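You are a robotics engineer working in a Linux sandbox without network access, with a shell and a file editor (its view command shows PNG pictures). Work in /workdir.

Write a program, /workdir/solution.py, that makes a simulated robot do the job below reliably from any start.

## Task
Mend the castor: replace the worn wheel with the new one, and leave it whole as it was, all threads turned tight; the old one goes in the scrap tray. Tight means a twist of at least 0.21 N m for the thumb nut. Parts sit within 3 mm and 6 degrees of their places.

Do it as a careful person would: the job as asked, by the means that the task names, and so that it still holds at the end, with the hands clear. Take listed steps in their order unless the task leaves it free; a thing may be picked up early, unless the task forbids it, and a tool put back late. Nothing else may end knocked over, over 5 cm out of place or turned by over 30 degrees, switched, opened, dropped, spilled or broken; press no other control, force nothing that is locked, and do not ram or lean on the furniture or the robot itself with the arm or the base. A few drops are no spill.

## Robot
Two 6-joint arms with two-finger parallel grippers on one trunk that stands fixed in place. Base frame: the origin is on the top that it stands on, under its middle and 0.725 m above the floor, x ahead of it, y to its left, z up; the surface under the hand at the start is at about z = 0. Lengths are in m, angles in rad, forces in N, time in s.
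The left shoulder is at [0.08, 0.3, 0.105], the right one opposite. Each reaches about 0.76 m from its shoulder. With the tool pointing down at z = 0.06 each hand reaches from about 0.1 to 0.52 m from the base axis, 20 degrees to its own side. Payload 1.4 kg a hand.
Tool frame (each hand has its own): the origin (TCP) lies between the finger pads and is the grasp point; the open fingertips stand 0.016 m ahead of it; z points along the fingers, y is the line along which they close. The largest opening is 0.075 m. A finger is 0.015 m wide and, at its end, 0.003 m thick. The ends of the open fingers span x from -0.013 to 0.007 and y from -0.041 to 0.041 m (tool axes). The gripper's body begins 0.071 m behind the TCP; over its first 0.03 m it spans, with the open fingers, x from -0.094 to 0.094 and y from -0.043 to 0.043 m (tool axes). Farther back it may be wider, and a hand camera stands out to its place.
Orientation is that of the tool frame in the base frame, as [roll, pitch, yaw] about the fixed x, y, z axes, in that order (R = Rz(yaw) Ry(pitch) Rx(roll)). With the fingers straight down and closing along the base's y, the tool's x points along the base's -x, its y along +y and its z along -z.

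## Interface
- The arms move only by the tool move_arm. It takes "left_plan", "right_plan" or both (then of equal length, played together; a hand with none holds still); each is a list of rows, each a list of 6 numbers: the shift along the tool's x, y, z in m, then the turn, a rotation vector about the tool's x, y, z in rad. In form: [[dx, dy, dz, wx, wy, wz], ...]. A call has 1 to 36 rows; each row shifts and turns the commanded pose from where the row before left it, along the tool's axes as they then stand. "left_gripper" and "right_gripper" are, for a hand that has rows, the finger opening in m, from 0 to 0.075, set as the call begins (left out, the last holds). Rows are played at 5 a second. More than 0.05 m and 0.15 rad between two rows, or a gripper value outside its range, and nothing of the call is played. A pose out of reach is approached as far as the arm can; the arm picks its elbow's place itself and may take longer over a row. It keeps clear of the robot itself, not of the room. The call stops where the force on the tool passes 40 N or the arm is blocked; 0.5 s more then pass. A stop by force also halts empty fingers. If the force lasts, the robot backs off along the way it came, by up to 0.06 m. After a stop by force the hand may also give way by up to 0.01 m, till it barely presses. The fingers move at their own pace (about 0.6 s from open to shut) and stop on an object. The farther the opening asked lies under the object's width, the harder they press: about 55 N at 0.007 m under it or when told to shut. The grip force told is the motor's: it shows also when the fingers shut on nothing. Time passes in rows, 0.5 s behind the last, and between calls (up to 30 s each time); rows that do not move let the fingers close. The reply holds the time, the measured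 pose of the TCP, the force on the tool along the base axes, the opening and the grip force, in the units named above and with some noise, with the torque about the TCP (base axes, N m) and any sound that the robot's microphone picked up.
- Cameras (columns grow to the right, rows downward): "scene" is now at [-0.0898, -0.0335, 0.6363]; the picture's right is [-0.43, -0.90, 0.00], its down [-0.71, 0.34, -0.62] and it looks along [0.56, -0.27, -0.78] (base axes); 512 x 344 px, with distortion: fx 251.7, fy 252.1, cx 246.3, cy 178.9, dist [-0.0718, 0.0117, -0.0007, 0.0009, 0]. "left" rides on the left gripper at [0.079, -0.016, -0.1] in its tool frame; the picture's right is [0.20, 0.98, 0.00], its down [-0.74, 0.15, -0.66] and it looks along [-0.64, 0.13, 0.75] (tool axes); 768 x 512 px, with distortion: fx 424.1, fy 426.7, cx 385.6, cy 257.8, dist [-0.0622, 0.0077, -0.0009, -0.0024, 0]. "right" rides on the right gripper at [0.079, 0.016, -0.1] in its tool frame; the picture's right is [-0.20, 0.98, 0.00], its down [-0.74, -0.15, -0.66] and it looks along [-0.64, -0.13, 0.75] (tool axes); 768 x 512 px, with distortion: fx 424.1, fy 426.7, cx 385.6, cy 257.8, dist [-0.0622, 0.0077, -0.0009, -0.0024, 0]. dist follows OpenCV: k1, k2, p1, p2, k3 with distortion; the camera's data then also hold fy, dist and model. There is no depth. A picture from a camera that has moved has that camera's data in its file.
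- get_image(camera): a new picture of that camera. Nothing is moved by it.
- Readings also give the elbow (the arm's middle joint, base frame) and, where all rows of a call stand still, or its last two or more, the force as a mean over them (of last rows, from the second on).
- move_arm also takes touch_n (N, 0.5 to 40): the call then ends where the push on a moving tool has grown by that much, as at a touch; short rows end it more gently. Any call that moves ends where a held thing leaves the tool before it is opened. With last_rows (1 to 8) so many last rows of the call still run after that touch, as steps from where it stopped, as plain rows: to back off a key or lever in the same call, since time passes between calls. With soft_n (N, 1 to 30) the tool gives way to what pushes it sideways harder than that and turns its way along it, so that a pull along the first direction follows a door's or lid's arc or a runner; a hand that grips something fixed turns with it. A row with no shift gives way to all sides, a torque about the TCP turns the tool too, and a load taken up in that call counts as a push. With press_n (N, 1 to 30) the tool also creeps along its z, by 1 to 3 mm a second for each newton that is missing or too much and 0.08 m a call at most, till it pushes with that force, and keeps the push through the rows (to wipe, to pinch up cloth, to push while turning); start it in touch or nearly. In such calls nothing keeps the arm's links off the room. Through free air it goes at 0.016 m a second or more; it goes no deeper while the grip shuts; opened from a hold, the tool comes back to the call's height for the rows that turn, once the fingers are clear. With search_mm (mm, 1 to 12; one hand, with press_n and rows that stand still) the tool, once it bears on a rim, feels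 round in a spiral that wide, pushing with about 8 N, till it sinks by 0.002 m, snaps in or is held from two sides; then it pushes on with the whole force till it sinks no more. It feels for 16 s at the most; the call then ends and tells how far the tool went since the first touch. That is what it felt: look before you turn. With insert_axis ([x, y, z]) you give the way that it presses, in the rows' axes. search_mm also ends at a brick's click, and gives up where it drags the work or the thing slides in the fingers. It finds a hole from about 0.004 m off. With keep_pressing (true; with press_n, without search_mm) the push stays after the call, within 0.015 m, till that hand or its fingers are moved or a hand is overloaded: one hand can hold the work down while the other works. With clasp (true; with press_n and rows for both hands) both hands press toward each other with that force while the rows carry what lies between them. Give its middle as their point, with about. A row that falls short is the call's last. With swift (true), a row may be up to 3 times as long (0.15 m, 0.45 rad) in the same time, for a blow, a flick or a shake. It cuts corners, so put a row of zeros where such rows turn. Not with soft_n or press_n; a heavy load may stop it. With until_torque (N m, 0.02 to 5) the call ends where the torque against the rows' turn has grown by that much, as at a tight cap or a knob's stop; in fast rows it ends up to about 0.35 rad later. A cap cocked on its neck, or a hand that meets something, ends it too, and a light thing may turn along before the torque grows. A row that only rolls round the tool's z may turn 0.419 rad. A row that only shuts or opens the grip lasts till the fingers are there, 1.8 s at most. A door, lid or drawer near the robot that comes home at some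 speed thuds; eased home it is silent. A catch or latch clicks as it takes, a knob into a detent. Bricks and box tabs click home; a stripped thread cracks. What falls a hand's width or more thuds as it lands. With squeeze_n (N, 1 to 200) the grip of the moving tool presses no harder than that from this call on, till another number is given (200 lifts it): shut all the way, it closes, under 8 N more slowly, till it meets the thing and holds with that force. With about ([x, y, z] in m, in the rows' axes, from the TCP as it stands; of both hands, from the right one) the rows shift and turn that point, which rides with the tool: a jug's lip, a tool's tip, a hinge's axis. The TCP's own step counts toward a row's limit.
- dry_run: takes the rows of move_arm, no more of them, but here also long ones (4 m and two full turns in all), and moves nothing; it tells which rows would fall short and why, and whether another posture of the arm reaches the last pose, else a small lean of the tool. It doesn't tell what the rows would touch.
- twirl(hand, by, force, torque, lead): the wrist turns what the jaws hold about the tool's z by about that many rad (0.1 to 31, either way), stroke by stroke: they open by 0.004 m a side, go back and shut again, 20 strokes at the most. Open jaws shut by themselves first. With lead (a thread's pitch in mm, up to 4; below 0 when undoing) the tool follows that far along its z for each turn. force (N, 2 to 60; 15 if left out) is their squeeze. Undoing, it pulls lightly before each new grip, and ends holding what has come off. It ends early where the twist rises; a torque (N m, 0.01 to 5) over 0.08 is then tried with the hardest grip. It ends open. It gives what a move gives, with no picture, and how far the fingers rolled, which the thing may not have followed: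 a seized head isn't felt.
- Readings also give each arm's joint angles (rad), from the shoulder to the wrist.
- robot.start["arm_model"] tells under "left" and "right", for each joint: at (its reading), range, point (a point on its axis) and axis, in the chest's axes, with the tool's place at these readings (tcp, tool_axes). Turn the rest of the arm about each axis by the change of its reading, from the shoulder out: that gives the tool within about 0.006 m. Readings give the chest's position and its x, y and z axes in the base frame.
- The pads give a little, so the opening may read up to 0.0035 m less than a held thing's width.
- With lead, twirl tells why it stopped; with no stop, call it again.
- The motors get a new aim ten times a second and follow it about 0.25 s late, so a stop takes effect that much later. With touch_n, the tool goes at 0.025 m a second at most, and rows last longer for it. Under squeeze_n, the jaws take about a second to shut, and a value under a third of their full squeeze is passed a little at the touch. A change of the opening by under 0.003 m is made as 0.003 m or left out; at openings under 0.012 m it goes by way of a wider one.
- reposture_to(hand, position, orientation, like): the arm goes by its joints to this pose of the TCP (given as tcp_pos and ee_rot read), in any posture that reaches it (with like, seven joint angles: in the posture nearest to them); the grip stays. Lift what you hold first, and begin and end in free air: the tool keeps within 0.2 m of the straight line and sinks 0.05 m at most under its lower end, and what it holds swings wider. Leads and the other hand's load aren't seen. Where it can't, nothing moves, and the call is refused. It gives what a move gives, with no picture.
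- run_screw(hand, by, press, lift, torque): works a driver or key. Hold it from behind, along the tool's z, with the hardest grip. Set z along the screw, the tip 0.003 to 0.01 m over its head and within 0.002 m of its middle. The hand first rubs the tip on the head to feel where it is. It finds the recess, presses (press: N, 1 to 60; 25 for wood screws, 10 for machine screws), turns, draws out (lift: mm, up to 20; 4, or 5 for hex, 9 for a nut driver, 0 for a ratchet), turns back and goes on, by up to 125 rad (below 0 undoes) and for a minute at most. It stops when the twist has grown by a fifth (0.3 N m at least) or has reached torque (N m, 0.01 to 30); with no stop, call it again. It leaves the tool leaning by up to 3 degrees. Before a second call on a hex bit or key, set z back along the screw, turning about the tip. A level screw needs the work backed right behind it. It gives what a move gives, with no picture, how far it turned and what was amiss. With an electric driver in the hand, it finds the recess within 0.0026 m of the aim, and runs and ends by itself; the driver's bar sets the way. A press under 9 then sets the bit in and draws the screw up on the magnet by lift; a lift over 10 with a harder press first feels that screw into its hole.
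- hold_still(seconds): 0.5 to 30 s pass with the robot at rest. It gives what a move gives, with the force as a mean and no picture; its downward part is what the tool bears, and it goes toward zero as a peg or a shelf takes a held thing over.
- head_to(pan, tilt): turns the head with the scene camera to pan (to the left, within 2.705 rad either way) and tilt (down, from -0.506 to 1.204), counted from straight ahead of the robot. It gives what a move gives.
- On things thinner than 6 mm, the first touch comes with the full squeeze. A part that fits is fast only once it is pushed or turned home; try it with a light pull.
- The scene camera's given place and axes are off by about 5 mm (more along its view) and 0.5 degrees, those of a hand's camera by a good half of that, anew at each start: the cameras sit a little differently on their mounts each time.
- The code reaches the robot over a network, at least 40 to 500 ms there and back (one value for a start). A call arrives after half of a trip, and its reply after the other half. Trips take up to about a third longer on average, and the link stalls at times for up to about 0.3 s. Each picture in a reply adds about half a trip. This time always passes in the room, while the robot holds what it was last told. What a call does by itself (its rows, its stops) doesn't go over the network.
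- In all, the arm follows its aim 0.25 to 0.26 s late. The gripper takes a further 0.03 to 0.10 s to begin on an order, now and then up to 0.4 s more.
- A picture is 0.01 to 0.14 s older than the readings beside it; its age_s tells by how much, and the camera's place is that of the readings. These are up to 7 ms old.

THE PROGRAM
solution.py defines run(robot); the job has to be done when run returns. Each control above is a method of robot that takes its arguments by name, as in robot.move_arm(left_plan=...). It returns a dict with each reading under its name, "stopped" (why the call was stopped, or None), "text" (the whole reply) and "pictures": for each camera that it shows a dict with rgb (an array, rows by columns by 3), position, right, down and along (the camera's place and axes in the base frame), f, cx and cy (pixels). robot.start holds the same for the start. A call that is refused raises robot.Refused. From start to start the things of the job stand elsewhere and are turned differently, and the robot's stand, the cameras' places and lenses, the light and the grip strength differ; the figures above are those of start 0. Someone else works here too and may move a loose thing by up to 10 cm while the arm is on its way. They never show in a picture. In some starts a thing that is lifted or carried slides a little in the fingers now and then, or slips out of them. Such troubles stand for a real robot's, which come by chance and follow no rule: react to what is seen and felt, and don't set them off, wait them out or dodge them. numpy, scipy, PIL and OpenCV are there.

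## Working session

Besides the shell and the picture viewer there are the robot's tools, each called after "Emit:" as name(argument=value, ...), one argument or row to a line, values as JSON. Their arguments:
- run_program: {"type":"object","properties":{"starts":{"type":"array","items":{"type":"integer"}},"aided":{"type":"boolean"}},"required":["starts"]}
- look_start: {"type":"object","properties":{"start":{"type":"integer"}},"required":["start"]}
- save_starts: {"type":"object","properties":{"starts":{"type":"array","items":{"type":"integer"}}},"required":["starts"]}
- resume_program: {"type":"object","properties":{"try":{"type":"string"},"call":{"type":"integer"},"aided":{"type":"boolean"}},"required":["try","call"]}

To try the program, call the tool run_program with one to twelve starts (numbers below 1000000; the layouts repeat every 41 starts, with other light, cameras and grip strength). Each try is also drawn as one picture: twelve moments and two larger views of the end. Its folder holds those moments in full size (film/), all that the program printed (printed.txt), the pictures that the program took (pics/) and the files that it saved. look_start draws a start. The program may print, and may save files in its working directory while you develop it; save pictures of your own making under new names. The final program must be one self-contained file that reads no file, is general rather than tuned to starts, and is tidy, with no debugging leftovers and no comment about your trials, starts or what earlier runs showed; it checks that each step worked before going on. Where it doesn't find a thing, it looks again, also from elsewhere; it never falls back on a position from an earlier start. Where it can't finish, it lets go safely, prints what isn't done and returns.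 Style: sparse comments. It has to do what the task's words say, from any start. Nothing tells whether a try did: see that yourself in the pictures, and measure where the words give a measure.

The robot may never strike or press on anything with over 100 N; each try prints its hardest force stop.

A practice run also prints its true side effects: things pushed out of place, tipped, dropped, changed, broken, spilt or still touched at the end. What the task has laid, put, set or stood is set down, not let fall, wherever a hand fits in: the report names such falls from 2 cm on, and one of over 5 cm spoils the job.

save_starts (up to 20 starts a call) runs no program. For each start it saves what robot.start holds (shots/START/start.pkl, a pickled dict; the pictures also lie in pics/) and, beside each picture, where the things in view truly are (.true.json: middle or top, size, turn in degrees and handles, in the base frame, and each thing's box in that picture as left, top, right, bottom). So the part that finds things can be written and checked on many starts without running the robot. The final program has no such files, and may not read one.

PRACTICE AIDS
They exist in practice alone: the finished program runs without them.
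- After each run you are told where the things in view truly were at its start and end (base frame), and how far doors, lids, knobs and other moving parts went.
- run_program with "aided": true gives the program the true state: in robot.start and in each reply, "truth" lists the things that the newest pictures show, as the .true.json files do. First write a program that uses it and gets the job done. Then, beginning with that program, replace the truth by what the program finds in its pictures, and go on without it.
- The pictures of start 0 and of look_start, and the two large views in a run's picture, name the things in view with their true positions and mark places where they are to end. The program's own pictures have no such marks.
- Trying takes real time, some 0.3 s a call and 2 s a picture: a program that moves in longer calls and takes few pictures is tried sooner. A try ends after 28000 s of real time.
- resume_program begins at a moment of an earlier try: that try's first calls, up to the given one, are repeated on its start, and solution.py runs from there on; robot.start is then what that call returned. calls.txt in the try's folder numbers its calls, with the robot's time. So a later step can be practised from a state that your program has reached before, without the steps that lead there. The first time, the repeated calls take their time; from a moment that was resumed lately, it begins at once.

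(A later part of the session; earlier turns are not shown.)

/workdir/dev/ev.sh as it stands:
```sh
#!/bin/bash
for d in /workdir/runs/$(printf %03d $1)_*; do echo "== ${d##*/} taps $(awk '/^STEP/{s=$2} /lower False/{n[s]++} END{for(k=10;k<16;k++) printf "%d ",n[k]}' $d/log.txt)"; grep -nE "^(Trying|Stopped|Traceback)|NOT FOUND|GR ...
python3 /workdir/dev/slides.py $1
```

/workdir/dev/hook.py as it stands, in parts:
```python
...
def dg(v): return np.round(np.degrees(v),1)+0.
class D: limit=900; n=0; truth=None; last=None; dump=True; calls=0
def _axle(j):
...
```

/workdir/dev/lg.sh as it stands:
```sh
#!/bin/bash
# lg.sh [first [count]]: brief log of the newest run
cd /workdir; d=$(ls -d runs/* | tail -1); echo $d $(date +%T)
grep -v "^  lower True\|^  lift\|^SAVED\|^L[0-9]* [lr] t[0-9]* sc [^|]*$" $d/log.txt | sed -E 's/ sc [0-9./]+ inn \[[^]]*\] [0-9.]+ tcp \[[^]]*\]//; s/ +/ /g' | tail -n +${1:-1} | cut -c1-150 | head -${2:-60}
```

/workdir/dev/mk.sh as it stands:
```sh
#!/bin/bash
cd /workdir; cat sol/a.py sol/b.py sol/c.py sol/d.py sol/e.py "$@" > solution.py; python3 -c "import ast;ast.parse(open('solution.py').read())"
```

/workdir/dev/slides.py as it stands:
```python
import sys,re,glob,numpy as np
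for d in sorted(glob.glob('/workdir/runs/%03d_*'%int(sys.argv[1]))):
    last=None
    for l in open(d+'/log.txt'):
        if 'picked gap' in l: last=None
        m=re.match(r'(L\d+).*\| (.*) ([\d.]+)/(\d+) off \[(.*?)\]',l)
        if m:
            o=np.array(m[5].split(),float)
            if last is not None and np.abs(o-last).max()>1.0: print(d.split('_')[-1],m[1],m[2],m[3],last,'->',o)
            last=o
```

```bash
cd /workdir; dev/lg.sh 12 80 | grep -v "^PARK"
```

```text
runs/048_start1 10:31:15
PLAN cap left lean RIGHTING -21.8 roll -179.3 left -118.5 at [-76.3 -35.7 23.7] yaw -51.7
 loc cap 0.95/62 at [-76.6 -34.5 24.1] ax [-0.01 0. -1. ] hd 90.0
 loc cap 0.93/60 at [-76.9 -34.8 23.8] ax [-0.01 0.02 -1. ] hd 90.0
 loc cap 0.95/61 at [-76.7 -34.7 24.3] ax [ 0. 0.01 -1. ] hd 90.0
 picked gap 16.8 off [ 0.9 -1.1 4.4]
L17 l t151 | cap 0.49/28 off [0.6 0.7 4.1] at [-74.6 -37.4 22.9] tilt [0. 0.3]
L18 l t166 | cap 0.62/36 off [ 4. 0.5 -1. ] at [-34.2 115.2 44.4] tilt [47.4 18.5]
 lower False -> [-27.1 118.2 22. ] F [-5.5 -1. 18.5]
 loc cap 1.06/63 at [-16.5 123.2 23.7] ax [ 0. 0. -1.] hd 98.5
PLAN cap left lean RIGHTING 39.0 roll 180.0 left 107.0 at [-16.5 123.2 23.7] yaw -14.5
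 loc cap 1.03/59 at [-10.8 124.2 22.8] ax [ 0. -0.01 -1. ] hd 98.2
 loc cap 1.00/55 at [-10. 123.3 22.4] ax [ 0. -0.01 -1. ] hd 98.2
 loc cap 1.01/55 at [-10.1 123.6 22.5] ax [ 0. -0.01 -1. ] hd 98.2
 picked gap 17.1 off [-2.5 -0.8 5.8]
L23 l t215 | cap 0.77/28 off [-11.3 0.2 12.5] at [ -2. 116. 23.2] tilt [-0.3 0.8]
L24 l t230 | cap 0.73/25 off [-11.3 0.1 12.5] at [-69.2 101.6 42. ] tilt [-52.3 -18. ]
 loc cap 1.03/50 at [-66.2 103.3 19.8] ax [-0.95 -0.31 -0.08] hd 18.8
PLAN cap left lean RIGHTING -34.0 roll -94.6 left -21.6 at [-66.2 103.3 19.8] yaw -111.2
 loc cap 1.04/52 at [-61.3 102.6 19.9] ax [-0.94 -0.33 -0.04] hd 19.5
 loc cap 1.05/52 at [-61.8 102.3 19.1] ax [-0.94 -0.33 -0.03] hd 19.5
 loc cap 1.02/51 at [-61.8 102.1 18.9] ax [-0.94 -0.33 -0.03] hd 19.6
 picked gap 17.1 off [ 5.2 -0.7 14.4]
L29 l t288 | cap 0.94/33 off [ 4.5 0. 14. ] at [-61.8 101.6 18.6] tilt [-54. -19.]
L30 l t303 | cap 0.92/32 off [ 4.5 0. 14. ] at [-23.8 118.5 30.3] tilt [16.5 6.8]
 lower False -> [-23.6 119.9 9.5] F [-7.1 -0.9 16.6]
 loc cap 1.07/32 at [-24.7 118. 9.4] ax [-0.01 0. 1. ] hd 28.8
PLAN cap left lean 6.0 at [-24.7 118. 9.4] yaw 30.0
 loc cap 1.08/43 at [-26.7 119.7 8.7] ax [0. 0.01 1. ] hd 36.5
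 loc cap 1.09/42 at [-30. 116.8 8.9] ax [0. 0. 1.] hd 29.6
 loc cap 1.02/41 at [-30.8 116.5 9.6] ax [-0.01 0. 1. ] hd 22.1
 picked gap 16.8 off [-0.4 -0.3 17.5]
L35 l t345 | cap 0.69/16 off [-0.5 -0.2 17.5] at [-31. 116.6 9.7] tilt [ 0.1 -0.5]
L36 l t354 | cap 0.55/12 off [-0.6 -0.1 17.4] at [ 0.7 1.8 143.2] tilt [-0.2 0.1]
L37 l t362 | cap 0.58/13 off [-0.6 -0.1 17.4] at [ 0.6 0.6 131.8] tilt [-0.1 -0.2]
 lower False -> [ -0.1 0.3 129.6] F [ 2.7 -2.5 11.8]
 lower False -> [ 0.1 -0.7 129.4] F [-1.3 1.6 8.8]
 lower False -> [ 1.3 0. 129.6] F [ 2.4 -3. 11.9]
 lower False -> [ -1.8 -0.1 129.6] F [ 0.5 -2.4 11.3]
 lower False -> [ -0.7 1.6 122.4] F [ 2.3 -3.4 8.9]
 ! None ['heard: snap']
 proud cap -0.2 0.94/28
 truth yellow axle cap [ 0. -1. 126.] 145.0 0
```

Emit:
resume_program(
  try="038_start3",
  call=124,
  aided=true,
)

```text
start 3: the program ran to its end; ended at 565 s after 159 calls; force stops 0; side effects: none; picture: runs/049_start3/film.png
truly, at the start (base frame, m): new wheel middle [0.257, 0.381, 0.031], turned -5.0 degrees; side plate middle [0.3, -0.059, 0.099], turned -90.0 degrees; thumb nut middle [0.3, -0.103, 0.111], turned -90.0 degrees; thumb nut middle [0.3, -0.015, 0.111], turned -90.0 degrees; yellow axle cap middle [0.3, -0.015, 0.126], turned -90.0 degrees; worn wheel middle [0.3, -0.015, 0.059], turned -90.0 degrees; scrap tray top [0.31, -0.35, 0.013], turned -90.0 degrees; scrap tray middle [0.31, -0.35, 0.023], turned -90.0 degrees; castor fork in its holder middle [0.3, -0.078, 0.068], turned -90.0 degrees; repair board middle [0.32, -0.015, 0.005], turned -90.0 degrees; ginger sweet carton back flap middle [0.365, -0.645, 0.215], turned to 106.0 degrees (shut 0.0, open 108.0); castor leaflet middle [0.628, 0.012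, 0.133], turned -90.0 degrees; yut throwing stick middle [0.43, 0.682, 0.046], turned -90.0 degrees; yut throwing stick middle [0.43, 0.714, 0.046], turned -90.0 degrees; game tray middle [0.43, 0.73, 0.05], turned -180.0 degrees
truly, at the end (base frame, m): new wheel middle [0.257, 0.381, 0.031], turned -5.0 degrees; side plate middle [0.3, -0.059, 0.099], turned -90.0 degrees; thumb nut middle [0.3, -0.103, 0.111], turned -90.0 degrees; thumb nut middle [0.3, -0.015, 0.111], turned 20.0 degrees; yellow axle cap middle [0.12, -0.022, 0.008], turned -43.0 degrees; worn wheel middle [0.3, -0.015, 0.059], turned -90.0 degrees; scrap tray top [0.31, -0.35, 0.013], turned -90.0 degrees; scrap tray middle [0.31, -0.35, 0.023], turned -90.0 degrees; castor fork in its holder middle [0.3, -0.078, 0.068], turned -90.0 degrees; ginger sweet carton back flap middle [0.365, -0.645, 0.215], turned to 106.0 degrees (shut 0.0, open 108.0); repair board middle [0.32, -0.015, 0.005], turned -90.0 degrees; yut throwing stick middle [0.43, 0.682, 0.046], turned -90.0 degrees; ginger sweet carton left flap middle [0.274, -0.78, 0.216], turned to 100.0 degrees (shut 0.0, open 108.0); yut throwing stick middle [0.43, 0.714, 0.046], turned -90.0 degrees
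truly, parts that move: ginger sweet carton back flap turns from 0 (shut) to 108 (open) degrees: 106 at the start, 106 to 106 on the way, 106 at the end; ginger sweet carton left flap turns from 0 (shut) to 108 (open) degrees: 100 at the start, 100 to 100 on the way, 100 at the end
@ restore (0.0, '/workdir/runs/038_start3/d1.state') 220.3
@ axle nut
```

```bash
cd /workdir; dev/lg.sh 2 80 | grep -v "^PARK"
```

```text
runs/049_start3 10:39:19
@ axle nut
RECOVER axle nut
 proud axle nut None 0.21/23
 loc axle nut NOT FOUND
 search axle nut 0.45/39 at [-82. 345.5 83.4] ax [ 0.08 -0.89 -0.45] hd 94.0
 loc axle nut 0.35/60 at [-70.7 346.4 86. ] ax [-0.44 0.9 0.03] hd -63.8
 search axle nut 0.49/84 at [-17.3 346.2 65.6] ax [ 0.11 0.97 -0.21] hd 263.8
 loc axle nut 0.36/45 at [-32. 370.7 58.1] ax [-0.84 -0.52 -0.16] hd 31.6
 search axle nut 0.78/130 at [-84.1 -27.2 22.1] ax [-0.01 -0.01 -1. ] hd 93.3
 loc axle nut 0.81/133 at [-83.7 -26.7 21.4] ax [-0.01 0. -1. ] hd 93.3
 truth thumb nut [ 0. -88. 111.] -90.0 0
 truth thumb nut [-84. -27. 16.] -120.0 180
STEP 0 remove axle nut t316 real 204 cpu 71
 truth thumb nut [ 0. -88. 111.] -90.0 0
 truth thumb nut [-84. -27. 16.] -120.0 180
STEP 0 install axle nut t316 real 204 cpu 71
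PLAN axle nut right lean RIGHTING 39.0 roll 179.5 left 106.5 at [-83.7 -26.7 21.4] yaw -25.5
 loc axle nut 0.72/92 at [-83.8 -27.2 23.2] ax [-0.01 0. -1. ] hd 93.3
 loc axle nut 0.75/91 at [-84.5 -27.1 23.4] ax [-0.01 0. -1. ] hd 93.2
 loc axle nut 0.73/88 at [-84.4 -28.2 25.1] ax [-0.01 0. -1. ] hd 93.2
 picked gap 27.0 off [-1.5 -0.6 6.7]
L28 r t341 | axle nut 0.83/75 off [-1.3 -0.2 6.7] at [-85.6 -27.3 23.5] tilt [-0.4 0.1]
L29 r t353 | axle nut 0.83/76 off [-1.3 -0.2 6.7] at [-146.2 -71.4 34.5] tilt [ 4.4 -54.4]
 lower False -> [-146.2 -76.4 17.8] F [-0.5 0.2 6.2]
 loc axle nut 0.76/86 at [-147.3 -59.7 -0.8] ax [-0.02 -0.02 1. ] hd 90.0
PLAN axle nut right lean 6.0 at [-147.3 -59.7 -0.8] yaw 0.0
 loc axle nut 0.70/90 at [-147.1 -59.4 -0.1] ax [ 0. -0.01 1. ] hd 90.6
 loc axle nut 0.74/92 at [-148.6 -59.9 -1.4] ax [ 0. -0.01 1. ] hd 93.4
 loc axle nut 0.83/94 at [-145.9 -59.3 1.2] ax [ 0.01 -0.01 1. ] hd 93.4
 picked gap 28.9 off [ 1.9 -0.3 19.7]
L34 r t390 | axle nut 0.88/70 off [ 1.7 -0.1 19.5] at [-146.8 -58.1 0.8] tilt [ 0.5 -0.5]
L35 r t397 | axle nut 0.75/62 off [ 1.8 -0.1 19.5] at [ -2. 0.6 140.2] tilt [0.7 0.3]
L36 r t402 | axle nut 0.78/62 off [ 1.7 -0.1 19.6] at [ -0.1 -0.5 131.1] tilt [ 0.4 -0.1]
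 lower False -> [ 0.1 0.5 110.5] F [2.4 3.5 9. ]
 proud axle nut 6.9 0.74/66
 ! stopped in row 15 (right hand): the torque grew by the amount asked; the commanded pose is now the measured one []
 ! stopped in row 6 (right hand): the torque grew by the amount asked; the commanded pose is now the measured one []
 proud axle nut -0.6 0.73/66
 truth thumb nut [ 0. -88. 111.] -90.0 0
 truth thumb nut [ 0. 0. 111.] 20.0 0
```

Emit:
resume_program(
  try="038_start17",
  call=197,
  aided=true,
)

```text
start 17: the program ran to its end; ended at 698 s after 140 calls; force stops 0; side effects: none; picture: runs/050_start17/film.png
truly, at the start (base frame, m): new wheel middle [0.305, 0.372, 0.031], turned 41.0 degrees; side plate middle [0.3, -0.109, 0.099], turned -90.0 degrees; thumb nut middle [0.3, -0.153, 0.111], turned -90.0 degrees; thumb nut middle [0.3, -0.065, 0.111], turned -90.0 degrees; yellow axle cap middle [0.3, -0.065, 0.126], turned -90.0 degrees; worn wheel middle [0.3, -0.065, 0.059], turned -90.0 degrees; scrap tray top [0.31, -0.4, 0.013], turned -90.0 degrees; scrap tray middle [0.31, -0.4, 0.023], turned -90.0 degrees; castor fork in its holder middle [0.3, -0.128, 0.068], turned -90.0 degrees; repair board middle [0.32, -0.065, 0.005], turned -90.0 degrees; castor leaflet middle [0.585, -0.03, 0.133], turned -81.0 degrees; yut throwing stick middle [0.43, 0.632, 0.046], turned -90.0 degrees; yut throwing stick middle [0.43, 0.664, 0.046], turned -90.0 degrees; game tray middle [0.43, 0.68, 0.05], turned -180.0 degrees; yut throwing stick middle [0.43, 0.696, 0.046], turned -90.0 degrees; yut throwing stick middle [0.43, 0.728, 0.046], turned -90.0 degrees
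truly, at the end (base frame, m): new wheel middle [0.305, 0.372, 0.031], turned 41.0 degrees; side plate middle [0.3, -0.109, 0.099], turned -90.0 degrees; thumb nut middle [0.129, -0.156, 0.014], turned -8.0 degrees; thumb nut middle [0.3, -0.153, 0.111], turned 105.0 degrees; yellow axle cap middle [0.367, 0.023, 0.018], turned -63.0 degrees; worn wheel middle [0.3, -0.065, 0.059], turned -90.0 degrees; scrap tray top [0.31, -0.4, 0.013], turned -90.0 degrees; scrap tray middle [0.31, -0.4, 0.023], turned -90.0 degrees; castor fork in its holder middle [0.3, -0.128, 0.068], turned -90.0 degrees; repair board middle [0.32, -0.065, 0.005], turned -90.0 degrees; yut throwing stick middle [0.43, 0.632, 0.046], turned -90.0 degrees; ginger sweet carton back flap middle [0.365, -0.695, 0.215], turned to 106.0 degrees (shut 0.0, open 108.0); yut throwing stick middle [0.43, 0.664, 0.046], turned -90.0 degrees; game tray middle [0.43, 0.68, 0.05], turned -180.0 degrees; yut throwing stick middle [0.43, 0.696, 0.046], turned -90.0 degrees
truly, parts that move: ginger sweet carton back flap turns from 0 (shut) to 108 (open) degrees: 106 at the start, 106 to 106 on the way, 106 at the end
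@ restore (0.0, '/workdir/runs/038_start17/d2.state') 369.1
@ rear nut
```

```bash
cd /workdir; dev/lg.sh 2 80 | grep -v "^PARK"
```

```text
runs/050_start17 10:48:50
@ rear nut
RECOVER rear nut
 proud rear nut None 0.11/12
 loc rear nut NOT FOUND
 search rear nut 0.44/32 at [ 32.2 -117.6 24.7] ax [-0.99 -0.04 -0.14] hd 2.1
 loc rear nut NOT FOUND
 search rear nut 0.69/92 at [ 6.7 -27.8 103.4] ax [-0.01 -0.01 1. ] hd 90.0
 loc rear nut 0.64/83 at [ 7. -27.6 102.8] ax [0. 0. 1.] hd 90.0
 truth thumb nut [-171. -91. 14.] -8.0 90
 truth thumb nut [ 6. -28. 111.] 65.0 0
STEP 0 remove rear nut t437 real 308 cpu 59
PLAN rear nut right lean RIGHTING 8.6 roll 0.1 left 0.0 at [ 7. -27.6 102.8] yaw 19.9
 loc rear nut 0.62/84 at [ 6.6 -28.1 103.5] ax [-0.01 0. 1. ] hd 90.0
 loc rear nut 0.62/85 at [ 6.5 -28. 103.4] ax [0. 0. 1.] hd 90.0
 loc rear nut 0.70/87 at [ 6.5 -28. 103.5] ax [0. 0. 1.] hd 90.0
 picked gap 28.9 off [-0.9 -1.3 19.7]
L33 r t466 | rear nut 0.88/70 off [-0.4 -0.1 19.9] at [ 4.6 -27.2 103.2] tilt [ 0.1 -0.3]
L34 r t485 | rear nut 0.83/67 off [-0.3 -0.2 20. ] at [-147.3 158.3 18.3] tilt [-0.9 -0.1]
 lower False -> [-147. 159.3 1.2] F [ 0.7 2.9 12. ]
 loc rear nut 0.68/88 at [-146.6 159.1 2.6] ax [ 0. -0.01 1. ] hd 166.8
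 truth thumb nut [-171. -91. 14.] -8.0 90
 truth thumb nut [-143. 158. 7.] 172.0 0
STEP 0 install rear nut t498 real 368 cpu 88
PLAN rear nut right lean 6.0 at [-146.6 159.1 2.6] yaw 0.0
 loc rear nut 0.70/87 at [-143.9 159.6 2.6] ax [ 0. -0.01 1. ] hd 166.8
 loc rear nut 0.75/89 at [-144.4 159.2 3. ] ax [0. 0. 1.] hd 166.8
 loc rear nut 0.75/86 at [-144.9 159.2 2.6] ax [0.01 0. 1. ] hd 166.9
 picked gap 28.9 off [ 1.3 -0.3 19.4]
L39 r t520 | rear nut 0.81/66 off [ 0.8 -0.1 19.1] at [-144.9 159.6 3. ] tilt [0.5 0. ]
L40 r t528 | rear nut 0.75/61 off [ 0.9 -0.1 19.1] at [ -0.3 -88.2 133.3] tilt [0.1 0.1]
L41 r t534 | rear nut 0.75/60 off [ 0.9 0. 19.1] at [ 0.7 -87.8 123.2] tilt [0.1 0. ]
 lower False -> [ 0.7 -87.6 110.4] F [ 4.1 1.9 10. ]
 proud rear nut 6.9 0.76/81
 ! stopped in row 13 (right hand): the torque grew by the amount asked; the commanded pose is now the measured one []
 ! stopped in row 6 (right hand): the torque grew by the amount asked; the commanded pose is now the measured one []
 proud rear nut -0.9 0.72/65
 truth thumb nut [-171. -91. 14.] -8.0 90
 truth thumb nut [ 0. -88. 111.] 105.0 0
```

```bash
cd /workdir; sed -i 's/class D: limit=900;/class D: limit=3000;/' dev/hook.py; cp -r sol sol_v6; dev/mk.sh dev/hook.py
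```

```text
(no output)
```

Emit:
run_program(
  starts=[132,133,134,135,136,137,138,139,140,141,142,143],
  aided=true,
)

```text
start 132: the program ran to its end; ended at 1195 s after 773 calls; force stops 0; side effects: none; picture: runs/051_start132/film.png
truly, at the start (base frame, m): new wheel middle [0.232, 0.376, 0.031], turned 119.0 degrees; side plate middle [0.3, 0.041, 0.099], turned -90.0 degrees; thumb nut middle [0.3, -0.003, 0.111], turned -90.0 degrees; thumb nut middle [0.3, 0.085, 0.111], turned -90.0 degrees; yellow axle cap middle [0.3, 0.085, 0.126], turned -90.0 degrees; worn wheel middle [0.3, 0.085, 0.059], turned -90.0 degrees; scrap tray top [0.31, -0.25, 0.013], turned -90.0 degrees; scrap tray middle [0.31, -0.25, 0.023], turned -90.0 degrees; repair board middle [0.32, 0.085, 0.005], turned -90.0 degrees; castor leaflet middle [0.58, 0.106, 0.133], turned -88.0 degrees; ginger sweet carton back flap middle [0.365, -0.545, 0.215], turned to 106.0 degrees (shut 0.0, open 108.0); castor fork in its holder middle [0.3, 0.022, 0.068], turned -90.0 degrees; ginger sweet carton middle [0.365, -0.68, 0.125], turned 0.0 degrees; ginger sweet bag middle [0.364, -0.682, 0.132], turned 0.0 degrees; ginger sweet carton right flap middle [0.454, -0.68, 0.216], turned to 98.0 degrees (shut 0.0, open 108.0); ginger sweet carton left flap middle [0.274, -0.68, 0.216], turned to 100.0 degrees (shut 0.0, open 108.0)
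truly, at the end (base frame, m): new wheel middle [0.3, 0.086, 0.059], turned -6.0 degrees; side plate middle [0.301, 0.042, 0.099], turned -90.0 degrees; thumb nut middle [0.3, -0.002, 0.111], turned 40.0 degrees; thumb nut middle [0.3, 0.086, 0.111], turned -27.0 degrees; yellow axle cap middle [0.3, 0.086, 0.126], turned -91.0 degrees; worn wheel middle [0.308, -0.252, 0.035], turned -138.0 degrees; scrap tray top [0.31, -0.25, 0.013], turned -90.0 degrees; scrap tray middle [0.31, -0.25, 0.023], turned -90.0 degrees; ginger sweet carton back flap middle [0.365, -0.545, 0.215], turned to 106.0 degrees (shut 0.0, open 108.0); repair board middle [0.32, 0.085, 0.005], turned -90.0 degrees; ginger sweet carton left flap middle [0.274, -0.68, 0.216], turned to 100.0 degrees (shut 0.0, open 108.0); ginger sweet bag middle [0.364, -0.682, 0.132], turned 0.0 degrees; ginger sweet carton middle [0.365, -0.68, 0.125], turned 0.0 degrees; castor fork in its holder middle [0.3, 0.023, 0.068], turned -90.0 degrees; ginger sweet carton right flap middle [0.454, -0.68, 0.216], turned to 98.0 degrees (shut 0.0, open 108.0); castor leaflet middle [0.58, 0.106, 0.133], turned -88.0 degrees
truly, parts that move: ginger sweet carton back flap turns from 0 (shut) to 108 (open) degrees: 106 at the start, 106 to 106 on the way, 106 at the end; ginger sweet carton right flap turns from 0 (shut) to 108 (open) degrees: 98 at the start, 98 to 98 on the way, 98 at the end; ginger sweet carton left flap turns from 0 (shut) to 108 (open) degrees: 100 at the start, 100 to 100 on the way, 100 at the end
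Trying again: no hand can get at the side plate.
The castor has its new wheel, and the worn one is in the scrap tray.

start 133: the program ran to its end; ended at 1443 s after 714 calls; force stops 0; side effects: none; picture: runs/051_start133/film.png
truly, at the start (base frame, m): new wheel middle [0.223, 0.202, 0.031], turned -165.0 degrees; side plate middle [0.3, -0.059, 0.099], turned -90.0 degrees; thumb nut middle [0.3, -0.103, 0.111], turned -90.0 degrees; thumb nut middle [0.3, -0.015, 0.111], turned -90.0 degrees; yellow axle cap middle [0.3, -0.015, 0.126], turned -90.0 degrees; worn wheel middle [0.3, -0.015, 0.059], turned -90.0 degrees; scrap tray top [0.31, -0.35, 0.013], turned -90.0 degrees; scrap tray middle [0.31, -0.35, 0.023], turned -90.0 degrees; castor fork in its holder middle [0.3, -0.078, 0.068], turned -90.0 degrees; repair board middle [0.32, -0.015, 0.005], turned -90.0 degrees; castor leaflet middle [0.594, 0.011, 0.133], turned -97.0 degrees; ginger sweet carton back flap middle [0.365, -0.645, 0.215], turned to 106.0 degrees (shut 0.0, open 108.0); game tray middle [0.43, 0.73, 0.05], turned -180.0 degrees
truly, at the end (base frame, m): new wheel middle [0.3, -0.015, 0.059], turned 113.0 degrees; side plate middle [0.3, -0.06, 0.099], turned -90.0 degrees; thumb nut middle [0.3, -0.103, 0.111], turned 21.0 degrees; thumb nut middle [0.3, -0.015, 0.111], turned 16.0 degrees; yellow axle cap middle [0.3, -0.015, 0.126], turned -118.0 degrees; worn wheel middle [0.306, -0.348, 0.035], turned -152.0 degrees; scrap tray top [0.31, -0.35, 0.013], turned -90.0 degrees; scrap tray middle [0.31, -0.35, 0.023], turned -90.0 degrees; castor fork in its holder middle [0.3, -0.078, 0.068], turned -90.0 degrees; ginger sweet carton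 back flap middle [0.365, -0.645, 0.215], turned to 106.0 degrees (shut 0.0, open 108.0); repair board middle [0.32, -0.015, 0.005], turned -90.0 degrees; yut throwing stick middle [0.43, 0.682, 0.046], turned -90.0 degrees; yut throwing stick middle [0.43, 0.714, 0.046], turned -90.0 degrees
truly, parts that move: ginger sweet carton back flap turns from 0 (shut) to 108 (open) degrees: 106 at the start, 106 to 106 on the way, 106 at the end; ginger sweet carton left flap turns from 0 (shut) to 108 (open) degrees: 100 at the start, 100 to 100 on the way, 100 at the end
The castor has its new wheel, and the worn one is in the scrap tray.

start 134: the program ran to its end; ended at 1213 s after 734 calls; force stops 0; side effects: none; picture: runs/051_start134/film.png
truly, at the start (base frame, m): new wheel middle [0.209, 0.449, 0.031], turned -84.0 degrees; side plate middle [0.3, 0.041, 0.099], turned -90.0 degrees; thumb nut middle [0.3, -0.003, 0.111], turned -90.0 degrees; thumb nut middle [0.3, 0.085, 0.111], turned -90.0 degrees; yellow axle cap middle [0.3, 0.085, 0.126], turned -90.0 degrees; worn wheel middle [0.3, 0.085, 0.059], turned -90.0 degrees; scrap tray top [0.31, -0.25, 0.013], turned -90.0 degrees; scrap tray middle [0.31, -0.25, 0.023], turned -90.0 degrees; repair board middle [0.32, 0.085, 0.005], turned -90.0 degrees; castor fork in its holder middle [0.3, 0.022, 0.068], turned -90.0 degrees; castor leaflet middle [0.59, -0.027, 0.133], turned -85.0 degrees; mackerel tin middle [0.67, -0.65, 0.115], turned -10.0 degrees
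truly, at the end (base frame, m): new wheel middle [0.3, 0.086, 0.059], turned -165.0 degrees; side plate middle [0.3, 0.041, 0.099], turned -90.0 degrees; thumb nut middle [0.3, -0.003, 0.111], turned 72.0 degrees; thumb nut middle [0.3, 0.085, 0.111], turned -27.0 degrees; yellow axle cap middle [0.3, 0.085, 0.126], turned -94.0 degrees; worn wheel middle [0.307, -0.251, 0.035], turned -137.0 degrees; scrap tray top [0.31, -0.25, 0.013], turned -90.0 degrees; scrap tray middle [0.31, -0.25, 0.023], turned -90.0 degrees; ginger sweet carton back flap middle [0.365, -0.545, 0.215], turned to 106.0 degrees (shut 0.0, open 108.0); repair board middle [0.32, 0.085, 0.005], turned -90.0 degrees; ginger sweet carton left flap middle [0.274, -0.68, 0.216], turned to 100.0 degrees (shut 0.0, open 108.0); ginger sweet bag middle [0.364, -0.682, 0.132], turned 0.0 degrees; ginger sweet carton middle [0.365, -0.68, 0.125], turned 0.0 degrees; castor fork in its holder middle [0.3, 0.023, 0.068], turned -90.0 degrees
truly, parts that move: ginger sweet carton back flap turns from 0 (shut) to 108 (open) degrees: 106 at the start, 106 to 106 on the way, 106 at the end; ginger sweet carton right flap turns from 0 (shut) to 108 (open) degrees: 98 at the start, 98 to 98 on the way, 98 at the end; ginger sweet carton left flap turns from 0 (shut) to 108 (open) degrees: 100 at the start, 100 to 100 on the way, 100 at the end
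The castor has its new wheel, and the worn one is in the scrap tray.

start 135: the program ran to its end; ended at 1111 s after 747 calls; force stops 0; side effects: none; picture: runs/051_start135/film.png
truly, at the start (base frame, m): new wheel middle [0.249, 0.402, 0.031], turned 174.0 degrees; side plate middle [0.3, -0.059, 0.099], turned -90.0 degrees; thumb nut middle [0.3, -0.103, 0.111], turned -90.0 degrees; thumb nut middle [0.3, -0.015, 0.111], turned -90.0 degrees; yellow axle cap middle [0.3, -0.015, 0.126], turned -90.0 degrees; worn wheel middle [0.3, -0.015, 0.059], turned -90.0 degrees; scrap tray top [0.31, -0.35, 0.013], turned -90.0 degrees; scrap tray middle [0.31, -0.35, 0.023], turned -90.0 degrees; castor fork in its holder middle [0.3, -0.078, 0.068], turned -90.0 degrees; castor leaflet middle [0.554, -0.031, 0.133], turned -90.0 degrees; repair board middle [0.32, -0.015, 0.005], turned -90.0 degrees; yut throwing stick middle [0.43, 0.682, 0.046], turned -90.0 degrees; yut throwing stick middle [0.43, 0.714, 0.046], turned -90.0 degrees; game tray middle [0.43, 0.73, 0.05], turned -180.0 degrees
truly, at the end (base frame, m): new wheel middle [0.299, -0.015, 0.059], turned 93.0 degrees; white spacer middle [0.299, -0.015, 0.087], turned -93.0 degrees; side plate middle [0.299, -0.06, 0.099], turned -90.0 degrees; thumb nut middle [0.3, -0.103, 0.111], turned 43.0 degrees; thumb nut middle [0.3, -0.015, 0.111], turned 35.0 degrees; yellow axle cap middle [0.3, -0.015, 0.126], turned -118.0 degrees; worn wheel middle [0.31, -0.352, 0.035], turned -151.0 degrees; scrap tray top [0.31, -0.35, 0.013], turned -90.0 degrees; scrap tray middle [0.31, -0.35, 0.023], turned -90.0 degrees; castor fork in its holder middle [0.3, -0.078,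 0.068], turned -90.0 degrees; ginger sweet carton back flap middle [0.365, -0.645, 0.215], turned to 106.0 degrees (shut 0.0, open 108.0); repair board middle [0.32, -0.015, 0.005], turned -90.0 degrees; yut throwing stick middle [0.43, 0.682, 0.046], turned -90.0 degrees; yut throwing stick middle [0.43, 0.714, 0.046], turned -90.0 degrees
truly, parts that move: ginger sweet carton back flap turns from 0 (shut) to 108 (open) degrees: 106 at the start, 106 to 106 on the way, 106 at the end; ginger sweet carton left flap turns from 0 (shut) to 108 (open) degrees: 100 at the start, 100 to 100 on the way, 100 at the end
Trying again: the side plate slipped out of the fingers.
The castor has its new wheel, and the worn one is in the scrap tray.

start 136: the program ran to its end; ended at 1370 s after 726 calls; force stops 0; side effects: none; picture: runs/051_start136/film.png
truly, at the start (base frame, m): new wheel middle [0.245, 0.047, 0.031], turned 99.0 degrees; side plate middle [0.3, -0.159, 0.099], turned -90.0 degrees; thumb nut middle [0.3, -0.203, 0.111], turned -90.0 degrees; thumb nut middle [0.3, -0.115, 0.111], turned -90.0 degrees; yellow axle cap middle [0.3, -0.115, 0.126], turned -90.0 degrees; worn wheel middle [0.3, -0.115, 0.059], turned -90.0 degrees; castor fork in its holder middle [0.3, -0.178, 0.068], turned -90.0 degrees; scrap tray middle [0.31, -0.45, 0.023], turned -90.0 degrees; repair board middle [0.32, -0.115, 0.005], turned -90.0 degrees; castor leaflet middle [0.595, -0.112, 0.133], turned -95.0 degrees; yut throwing stick middle [0.43, 0.582, 0.046], turned -90.0 degrees; yut throwing stick middle [0.43, 0.614, 0.046], turned -90.0 degrees; game tray middle [0.43, 0.63, 0.05], turned -180.0 degrees; yut throwing stick middle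 [0.43, 0.646, 0.046], turned -90.0 degrees; new year envelope middle [0.65, 0.65, 0.036], its own corners [[0.597, 0.564, 0.035], [0.687, 0.556, 0.035], [0.703, 0.736, 0.035], [0.613, 0.744, 0.035]], 100% lying open
truly, at the end (base frame, m): new wheel middle [0.299, -0.116, 0.059], turned 75.0 degrees; white spacer middle [0.299, -0.116, 0.087], turned -60.0 degrees; side plate middle [0.299, -0.16, 0.099], turned 90.0 degrees; thumb nut middle [0.3, -0.204, 0.111], turned 34.0 degrees; thumb nut middle [0.3, -0.116, 0.111], turned 40.0 degrees; yellow axle cap middle [0.3, -0.116, 0.126], turned -86.0 degrees; worn wheel middle [0.307, -0.449, 0.035], turned -157.0 degrees; scrap tray top [0.31, -0.45, 0.013], turned -90.0 degrees; scrap tray middle [0.31, -0.45, 0.023], turned -90.0 degrees; castor fork in its holder middle [0.3, -0.178, 0.068], turned -90.0 degrees; repair board middle [0.32, -0.115, 0.005], turned -90.0 degrees; yut throwing stick middle [0.43, 0.614, 0.046], turned -90.0 degrees; game tray middle [0.43, 0.63, 0.05], turned -180.0 degrees; yut throwing stick middle [0.43, 0.646, 0.046], turned -90.0 degrees; yut throwing stick middle [0.43, 0.678, 0.046], turned -90.0 degrees; castor leaflet middle [0.595, -0.112, 0.133], turned -95.0 degrees
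truly, parts that move: ginger sweet carton back flap turns from 0 (shut) to 108 (open) degrees: 106 at the start, 106 to 106 on the way, 106 at the end
The castor has its new wheel, and the worn one is in the scrap tray.

start 137: the program ran to its end; ended at 1330 s after 767 calls; force stops 0; side effects: none; picture: runs/051_start137/film.png
truly, at the start (base frame, m): new wheel middle [0.198, 0.448, 0.031], turned -26.0 degrees; side plate middle [0.25, -0.009, 0.099], turned -90.0 degrees; thumb nut middle [0.25, -0.053, 0.111], turned -90.0 degrees; thumb nut middle [0.25, 0.035, 0.111], turned -90.0 degrees; yellow axle cap middle [0.25, 0.035, 0.126], turned -90.0 degrees; worn wheel middle [0.25, 0.035, 0.059], turned -90.0 degrees; scrap tray top [0.26, -0.3, 0.013], turned -90.0 degrees; scrap tray middle [0.26, -0.3, 0.023], turned -90.0 degrees; castor leaflet middle [0.524, -0.067, 0.133], turned -93.0 degrees; castor fork in its holder middle [0.25, -0.028, 0.068], turned -90.0 degrees; repair board middle [0.27, 0.035, 0.005], turned -90.0 degrees; yut throwing stick middle [0.38, 0.732, 0.046], turned -90.0 degrees
truly, at the end (base frame, m): new wheel middle [0.25, 0.036, 0.059], turned 173.0 degrees; side plate middle [0.25, -0.009, 0.099], turned -90.0 degrees; thumb nut middle [0.25, -0.053, 0.111], turned -114.0 degrees; thumb nut middle [0.25, 0.035, 0.111], turned 39.0 degrees; yellow axle cap middle [0.25, 0.035, 0.126], turned -88.0 degrees; worn wheel middle [0.259, -0.3, 0.035], turned -155.0 degrees; scrap tray top [0.26, -0.3, 0.013], turned -90.0 degrees; scrap tray middle [0.26, -0.3, 0.023], turned -90.0 degrees; ginger sweet carton back flap middle [0.315, -0.595, 0.215], turned to 106.0 degrees (shut 0.0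, open 108.0); castor fork in its holder middle [0.25, -0.027, 0.068], turned -90.0 degrees; repair board middle [0.27, 0.035, 0.005], turned -90.0 degrees; ginger sweet bag middle [0.314, -0.732, 0.132], turned 0.0 degrees; ginger sweet carton middle [0.315, -0.73, 0.125], turned 0.0 degrees; castor leaflet middle [0.524, -0.067, 0.133], turned -93.0 degrees; yut throwing stick middle [0.38, 0.732, 0.046], turned -90.0 degrees
truly, parts that move: ginger sweet carton back flap turns from 0 (shut) to 108 (open) degrees: 106 at the start, 106 to 106 on the way, 106 at the end; ginger sweet carton right flap turns from 0 (shut) to 108 (open) degrees: 98 at the start, 98 to 98 on the way, 98 at the end
The castor has its new wheel, and the worn one is in the scrap tray.

start 138: the program ran to its end; ended at 1196 s after 756 calls; force stops 0; side effects: none; picture: runs/051_start138/film.png
truly, at the start (base frame, m): new wheel middle [0.209, 0.451, 0.031], turned -101.0 degrees; side plate middle [0.3, 0.041, 0.099], turned -90.0 degrees; thumb nut middle [0.3, -0.003, 0.111], turned -90.0 degrees; thumb nut middle [0.3, 0.085, 0.111], turned -90.0 degrees; yellow axle cap middle [0.3, 0.085, 0.126], turned -90.0 degrees; worn wheel middle [0.3, 0.085, 0.059], turned -90.0 degrees; scrap tray top [0.31, -0.25, 0.013], turned -90.0 degrees; scrap tray middle [0.31, -0.25, 0.023], turned -90.0 degrees; repair board middle [0.32, 0.085, 0.005], turned -90.0 degrees; castor leaflet middle [0.607, 0.136, 0.133], turned -97.0 degrees; castor fork in its holder middle [0.3, 0.022, 0.068], turned -90.0 degrees; mackerel tin middle [0.67, -0.65, 0.115], turned -10.0 degrees
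truly, at the end (base frame, m): new wheel middle [0.3, 0.086, 0.059], turned 169.0 degrees; side plate middle [0.299, 0.042, 0.099], turned -90.0 degrees; thumb nut middle [0.3, -0.003, 0.111], turned 55.0 degrees; thumb nut middle [0.3, 0.085, 0.111], turned -28.0 degrees; yellow axle cap middle [0.3, 0.085, 0.126], turned -92.0 degrees; worn wheel middle [0.316, -0.25, 0.035], turned -138.0 degrees; scrap tray top [0.31, -0.25, 0.013], turned -90.0 degrees; scrap tray middle [0.31, -0.25, 0.023], turned -90.0 degrees; ginger sweet carton back flap middle [0.365, -0.545, 0.215], turned to 106.0 degrees (shut 0.0, open 108.0); repair board middle [0.32, 0.085, 0.005], turned -90.0 degrees; ginger sweet carton left flap middle [0.274, -0.68, 0.216], turned to 100.0 degrees (shut 0.0, open 108.0); ginger sweet bag middle [0.364, -0.682, 0.132], turned 0.0 degrees; ginger sweet carton middle [0.365, -0.68, 0.125], turned 0.0 degrees; castor fork in its holder middle [0.3, 0.023, 0.068], turned -90.0 degrees; castor leaflet middle [0.607, 0.136, 0.133], turned -97.0 degrees
truly, parts that move: ginger sweet carton back flap turns from 0 (shut) to 108 (open) degrees: 106 at the start, 106 to 106 on the way, 106 at the end; ginger sweet carton right flap turns from 0 (shut) to 108 (open) degrees: 98 at the start, 98 to 98 on the way, 98 at the end; ginger sweet carton left flap turns from 0 (shut) to 108 (open) degrees: 100 at the start, 100 to 100 on the way, 100 at the end
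The castor has its new wheel, and the worn one is in the scrap tray.

start 139: the program ran to its end; ended at 1323 s after 717 calls; force stops 0; side effects: none; picture: runs/051_start139/film.png
truly, at the start (base frame, m): new wheel middle [0.243, 0.364, 0.031], turned 41.0 degrees; side plate middle [0.3, -0.059, 0.099], turned -90.0 degrees; thumb nut middle [0.3, -0.103, 0.111], turned -90.0 degrees; thumb nut middle [0.3, -0.015, 0.111], turned -90.0 degrees; yellow axle cap middle [0.3, -0.015, 0.126], turned -90.0 degrees; worn wheel middle [0.3, -0.015, 0.059], turned -90.0 degrees; scrap tray top [0.31, -0.35, 0.013], turned -90.0 degrees; scrap tray middle [0.31, -0.35, 0.023], turned -90.0 degrees; castor fork in its holder middle [0.3, -0.078, 0.068], turned -90.0 degrees; repair board middle [0.32, -0.015, 0.005], turned -90.0 degrees; castor leaflet middle [0.587, 0.005, 0.133], turned -88.0 degrees; ginger sweet carton back flap middle [0.365, -0.645, 0.215], turned to 106.0 degrees (shut 0.0, open 108.0); yut throwing stick middle [0.43, 0.682, 0.046], turned -90.0 degrees; yut throwing stick middle [0.43, 0.714, 0.046], turned -90.0 degrees; game tray middle [0.43, 0.73, 0.05], turned -180.0 degrees
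truly, at the end (base frame, m): new wheel middle [0.3, -0.015, 0.059], turned -91.0 degrees; white spacer middle [0.3, -0.015, 0.087], turned -93.0 degrees; side plate middle [0.3, -0.059, 0.099], turned -90.0 degrees; thumb nut middle [0.3, -0.103, 0.111], turned 41.0 degrees; thumb nut middle [0.3, -0.015, 0.111], turned 38.0 degrees; yellow axle cap middle [0.3, -0.015, 0.126], turned -118.0 degrees; worn wheel middle [0.306, -0.35, 0.035], turned -153.0 degrees; scrap tray top [0.31, -0.35, 0.013], turned -90.0 degrees; scrap tray middle [0.31, -0.35, 0.023], turned -90.0 degrees; castor fork in its holder middle [0.3, -0.078, 0.068], turned -90.0 degrees; ginger sweet carton back flap middle [0.365, -0.645, 0.215], turned to 106.0 degrees (shut 0.0, open 108.0); repair board middle [0.32, -0.015, 0.005], turned -90.0 degrees; yut throwing stick middle [0.43, 0.682, 0.046], turned -90.0 degrees; yut throwing stick middle [0.43, 0.714, 0.046], turned -90.0 degrees; game tray middle [0.43, 0.73, 0.05], turned -180.0 degrees
truly, parts that move: ginger sweet carton back flap turns from 0 (shut) to 108 (open) degrees: 106 at the start, 106 to 106 on the way, 106 at the end; ginger sweet carton left flap turns from 0 (shut) to 108 (open) degrees: 100 at the start, 100 to 100 on the way, 100 at the end
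The castor has its new wheel, and the worn one is in the scrap tray.

start 140: the program ran to its end; ended at 1083 s after 729 calls; force stops 0; side effects: none; picture: runs/051_start140/film.png
truly, at the start (base frame, m): new wheel middle [0.305, 0.372, 0.031], turned 41.0 degrees; side plate middle [0.3, -0.109, 0.099], turned -90.0 degrees; thumb nut middle [0.3, -0.153, 0.111], turned -90.0 degrees; thumb nut middle [0.3, -0.065, 0.111], turned -90.0 degrees; yellow axle cap middle [0.3, -0.065, 0.126], turned -90.0 degrees; worn wheel middle [0.3, -0.065, 0.059], turned -90.0 degrees; scrap tray top [0.31, -0.4, 0.013], turned -90.0 degrees; scrap tray middle [0.31, -0.4, 0.023], turned -90.0 degrees; castor fork in its holder middle [0.3, -0.128, 0.068], turned -90.0 degrees; repair board middle [0.32, -0.065, 0.005], turned -90.0 degrees; castor leaflet middle [0.585, -0.03, 0.133], turned -81.0 degrees; yut throwing stick middle [0.43, 0.632, 0.046], turned -90.0 degrees; yut throwing stick middle [0.43, 0.664, 0.046], turned -90.0 degrees; game tray middle [0.43, 0.68, 0.05], turned -180.0 degrees; yut throwing stick middle [0.43, 0.696, 0.046], turned -90.0 degrees; ginger sweet carton back flap middle [0.365, -0.695, 0.215], turned to 106.0 degrees (shut 0.0, open 108.0)
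truly, at the end (base frame, m): new wheel middle [0.3, -0.065, 0.059], turned -34.0 degrees; side plate middle [0.3, -0.11, 0.099], turned -90.0 degrees; thumb nut middle [0.3, -0.153, 0.111], turned 18.0 degrees; thumb nut middle [0.3, -0.065, 0.111], turned -105.0 degrees; yellow axle cap middle [0.3, -0.065, 0.126], turned 151.0 degrees; worn wheel middle [0.308, -0.397, 0.035], turned -155.0 degrees; scrap tray top [0.31, -0.4, 0.013], turned -90.0 degrees; scrap tray middle [0.31, -0.4, 0.023], turned -90.0 degrees; castor fork in its holder middle [0.3, -0.128, 0.068], turned -90.0 degrees; repair board middle [0.32, -0.065, 0.005], turned -90.0 degrees; ginger sweet carton back flap middle [0.365, -0.695, 0.215], turned to 106.0 degrees (shut 0.0, open 108.0); yut throwing stick middle [0.43, 0.632, 0.046], turned -90.0 degrees; yut throwing stick middle [0.43, 0.664, 0.046], turned -90.0 degrees; game tray middle [0.43, 0.68, 0.05], turned -180.0 degrees; yut throwing stick middle [0.43, 0.696, 0.046], turned -90.0 degrees
truly, parts that move: ginger sweet carton back flap turns from 0 (shut) to 108 (open) degrees: 106 at the start, 106 to 106 on the way, 106 at the end
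The castor has its new wheel, and the worn one is in the scrap tray.

start 141: the program ran to its end; ended at 1245 s after 712 calls; force stops 0; side effects: none; picture: runs/051_start141/film.png
truly, at the start (base frame, m): new wheel middle [0.231, 0.458, 0.028], turned 0.0 degrees; side plate middle [0.3, -0.059, 0.099], turned -90.0 degrees; thumb nut middle [0.3, -0.103, 0.111], turned -90.0 degrees; thumb nut middle [0.3, -0.015, 0.111], turned -90.0 degrees; yellow axle cap middle [0.3, -0.015, 0.126], turned -90.0 degrees; worn wheel middle [0.3, -0.015, 0.059], turned -90.0 degrees; scrap tray top [0.31, -0.35, 0.013], turned -90.0 degrees; scrap tray middle [0.31, -0.35, 0.023], turned -90.0 degrees; castor fork in its holder middle [0.3, -0.078, 0.068], turned -90.0 degrees; repair board middle [0.32, -0.015, 0.005], turned -90.0 degrees; castor leaflet middle [0.594, -0.03, 0.133], turned -98.0 degrees; yut throwing stick middle [0.43, 0.682, 0.046], turned -90.0 degrees; yut throwing stick middle [0.43, 0.714, 0.046], turned -90.0 degrees; game tray middle [0.43, 0.73, 0.05], turned -180.0 degrees
truly, at the end (base frame, m): new wheel middle [0.3, -0.015, 0.059], turned -93.0 degrees; white spacer middle [0.3, -0.015, 0.087], turned -80.0 degrees; side plate middle [0.299, -0.059, 0.099], turned -90.0 degrees; thumb nut middle [0.3, -0.103, 0.111], turned 41.0 degrees; thumb nut middle [0.3, -0.015, 0.111], turned 34.0 degrees; yellow axle cap middle [0.3, -0.015, 0.126], turned -118.0 degrees; worn wheel middle [0.306, -0.348, 0.035], turned -150.0 degrees; scrap tray top [0.31, -0.35, 0.013], turned -90.0 degrees; scrap tray middle [0.31, -0.35, 0.023], turned -90.0 degrees; castor fork in its holder middle [0.3, -0.078, 0.068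], turned -90.0 degrees; ginger sweet carton back flap middle [0.365, -0.645, 0.215], turned to 106.0 degrees (shut 0.0, open 108.0); repair board middle [0.32, -0.015, 0.005], turned -90.0 degrees; yut throwing stick middle [0.43, 0.682, 0.046], turned -90.0 degrees; ginger sweet carton left flap middle [0.274, -0.78, 0.216], turned to 100.0 degrees (shut 0.0, open 108.0); yut throwing stick middle [0.43, 0.714, 0.046], turned -90.0 degrees
truly, parts that move: ginger sweet carton back flap turns from 0 (shut) to 108 (open) degrees: 106 at the start, 106 to 106 on the way, 106 at the end; ginger sweet carton left flap turns from 0 (shut) to 108 (open) degrees: 100 at the start, 100 to 100 on the way, 100 at the end
The castor has its new wheel, and the worn one is in the scrap tray.

start 142: the program ran to its end; ended at 1134 s after 752 calls; force stops 0; side effects: none; picture: runs/051_start142/film.png
truly, at the start (base frame, m): new wheel middle [0.23, 0.044, 0.031], turned -65.0 degrees; side plate middle [0.3, -0.159, 0.099], turned -90.0 degrees; thumb nut middle [0.3, -0.203, 0.111], turned -90.0 degrees; thumb nut middle [0.3, -0.115, 0.111], turned -90.0 degrees; yellow axle cap middle [0.3, -0.115, 0.126], turned -90.0 degrees; worn wheel middle [0.3, -0.115, 0.059], turned -90.0 degrees; castor fork in its holder middle [0.3, -0.178, 0.068], turned -90.0 degrees; scrap tray middle [0.31, -0.45, 0.023], turned -90.0 degrees; repair board middle [0.32, -0.115, 0.005], turned -90.0 degrees; castor leaflet middle [0.598, -0.169, 0.133], turned -87.0 degrees; yut throwing stick middle [0.43, 0.582, 0.046], turned -90.0 degrees; yut throwing stick middle [0.43, 0.614, 0.046], turned -90.0 degrees; game tray middle [0.43, 0.63, 0.05],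 turned -180.0 degrees; new year envelope middle [0.65, 0.65, 0.036], its own corners [[0.597, 0.564, 0.035], [0.687, 0.556, 0.035], [0.703, 0.736, 0.035], [0.613, 0.744, 0.035]], 100% lying open
truly, at the end (base frame, m): new wheel middle [0.3, -0.116, 0.059], turned -87.0 degrees; white spacer middle [0.3, -0.116, 0.087], turned -90.0 degrees; side plate middle [0.299, -0.16, 0.099], turned -90.0 degrees; thumb nut middle [0.3, -0.204, 0.111], turned 161.0 degrees; thumb nut middle [0.3, -0.116, 0.111], turned 39.0 degrees; yellow axle cap middle [0.3, -0.116, 0.126], turned -86.0 degrees; worn wheel middle [0.308, -0.451, 0.035], turned -159.0 degrees; scrap tray top [0.31, -0.45, 0.013], turned -90.0 degrees; scrap tray middle [0.31, -0.45, 0.023], turned -90.0 degrees; castor fork in its holder middle [0.3, -0.178, 0.068], turned -90.0 degrees; repair board middle [0.32, -0.115, 0.005], turned -90.0 degrees; yut throwing stick middle [0.43, 0.614, 0.046], turned -90.0 degrees; game tray middle [0.43, 0.63, 0.05], turned -180.0 degrees; yut throwing stick middle [0.43, 0.646, 0.046], turned -90.0 degrees; castor leaflet middle [0.598, -0.169, 0.133], turned -87.0 degrees; yut throwing stick middle [0.43, 0.678, 0.046], turned -90.0 degrees
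truly, parts that move: ginger sweet carton back flap turns from 0 (shut) to 108 (open) degrees: 106 at the start, 106 to 106 on the way, 106 at the end
The castor has its new wheel, and the worn one is in the scrap tray.

start 143: the program ran to its end; ended at 1120 s after 725 calls; force stops 0; side effects: none; picture: runs/051_start143/film.png
truly, at the start (base frame, m): new wheel middle [0.263, 0.388, 0.031], turned -151.0 degrees; side plate middle [0.3, -0.059, 0.099], turned -90.0 degrees; thumb nut middle [0.3, -0.103, 0.111], turned -90.0 degrees; thumb nut middle [0.3, -0.015, 0.111], turned -90.0 degrees; yellow axle cap middle [0.3, -0.015, 0.126], turned -90.0 degrees; worn wheel middle [0.3, -0.015, 0.059], turned -90.0 degrees; scrap tray top [0.31, -0.35, 0.013], turned -90.0 degrees; scrap tray middle [0.31, -0.35, 0.023], turned -90.0 degrees; castor fork in its holder middle [0.3, -0.078, 0.068], turned -90.0 degrees; castor leaflet middle [0.573, -0.054, 0.133], turned -85.0 degrees; repair board middle [0.32, -0.015, 0.005], turned -90.0 degrees; ginger sweet carton back flap middle [0.365, -0.645, 0.215], turned to 106.0 degrees (shut 0.0, open 108.0); yut throwing stick middle [0.43, 0.682, 0.046], turned -90.0 degrees; yut throwing stick middle [0.43, 0.714, 0.046], turned -90.0 degrees; game tray middle [0.43, 0.73, 0.05], turned -180.0 degrees
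truly, at the end (base frame, m): new wheel middle [0.3, -0.015, 0.059], turned 133.0 degrees; side plate middle [0.299, -0.059, 0.099], turned -90.0 degrees; thumb nut middle [0.3, -0.103, 0.111], turned 101.0 degrees; thumb nut middle [0.3, -0.015, 0.111], turned 35.0 degrees; yellow axle cap middle [0.3, -0.015, 0.126], turned -119.0 degrees; worn wheel middle [0.307, -0.35, 0.035], turned -153.0 degrees; scrap tray top [0.31, -0.35, 0.013], turned -90.0 degrees; scrap tray middle [0.31, -0.35, 0.023], turned -90.0 degrees; castor fork in its holder middle [0.3, -0.078, 0.068], turned -90.0 degrees; ginger sweet carton back flap middle [0.365, -0.645, 0.215], turned to 106.0 degrees (shut 0.0, open 108.0); repair board middle [0.32, -0.015, 0.005], turned -90.0 degrees; yut throwing stick middle [0.43, 0.682, 0.046], turned -90.0 degrees; yut throwing stick middle [0.43, 0.714, 0.046], turned -90.0 degrees
truly, parts that move: ginger sweet carton back flap turns from 0 (shut) to 108 (open) degrees: 106 at the start, 106 to 106 on the way, 106 at the end; ginger sweet carton left flap turns from 0 (shut) to 108 (open) degrees: 100 at the start, 100 to 100 on the way, 100 at the end
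The castor has its new wheel, and the worn one is in the scrap tray.
```

```bash
cd /workdir; cp solution_039.py solution.py; dev/ev.sh 51 8
```

```text
== 051_start132 taps 1 1 6 1 1 1 
183:Trying again: no hand can get at the side plate.
== 051_start133 taps 2 1 1 1 1 1 
== 051_start134 taps 1 1 1 1 1 1 
208:  loc   rear nut NOT FOUND
== 051_start135 taps 1 1 1 1 1 1 
192:Trying again: the side plate slipped out of the fingers.
200:  loc   side plate NOT FOUND
== 051_start136 taps 1 1 1 1 1 2 
== 051_start137 taps 2 3 2 1 1 1 
114:  loc   worn wheel NOT FOUND
== 051_start138 taps 1 1 1 1 2 1 
208:  loc   rear nut NOT FOUND
209:  search   rear nut NOT FOUND
211:  loc   rear nut NOT FOUND
== 051_start139 taps 1 1 1 1 1 1 
== 051_start140 taps 1 1 1 1 1 1 
== 051_start141 taps 1 1 1 1 1 1 
== 051_start142 taps 2 1 1 1 1 1 
135:  loc   new wheel NOT FOUND
136:  search   new wheel NOT FOUND
138:  loc   new wheel NOT FOUND
== 051_start143 taps 1 1 1 1 1 1 
start132 L67 side plate 0.69 [ 1.6  0.1 17. ] -> [ 2.5 -0.1 15.6]
start141 L35 spacer 0.84 [ 1.3 -0.1 19. ] -> [ 1.7 -0.3 21.2]
start141 L63 side plate 0.69 [-0.8 -0.1 18.4] -> [-0.7 -0.1 16.7]
start143 L64 side plate 0.72 [ 0.2 -0.1 18.7] -> [ 0.7  0.  20.7]
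```

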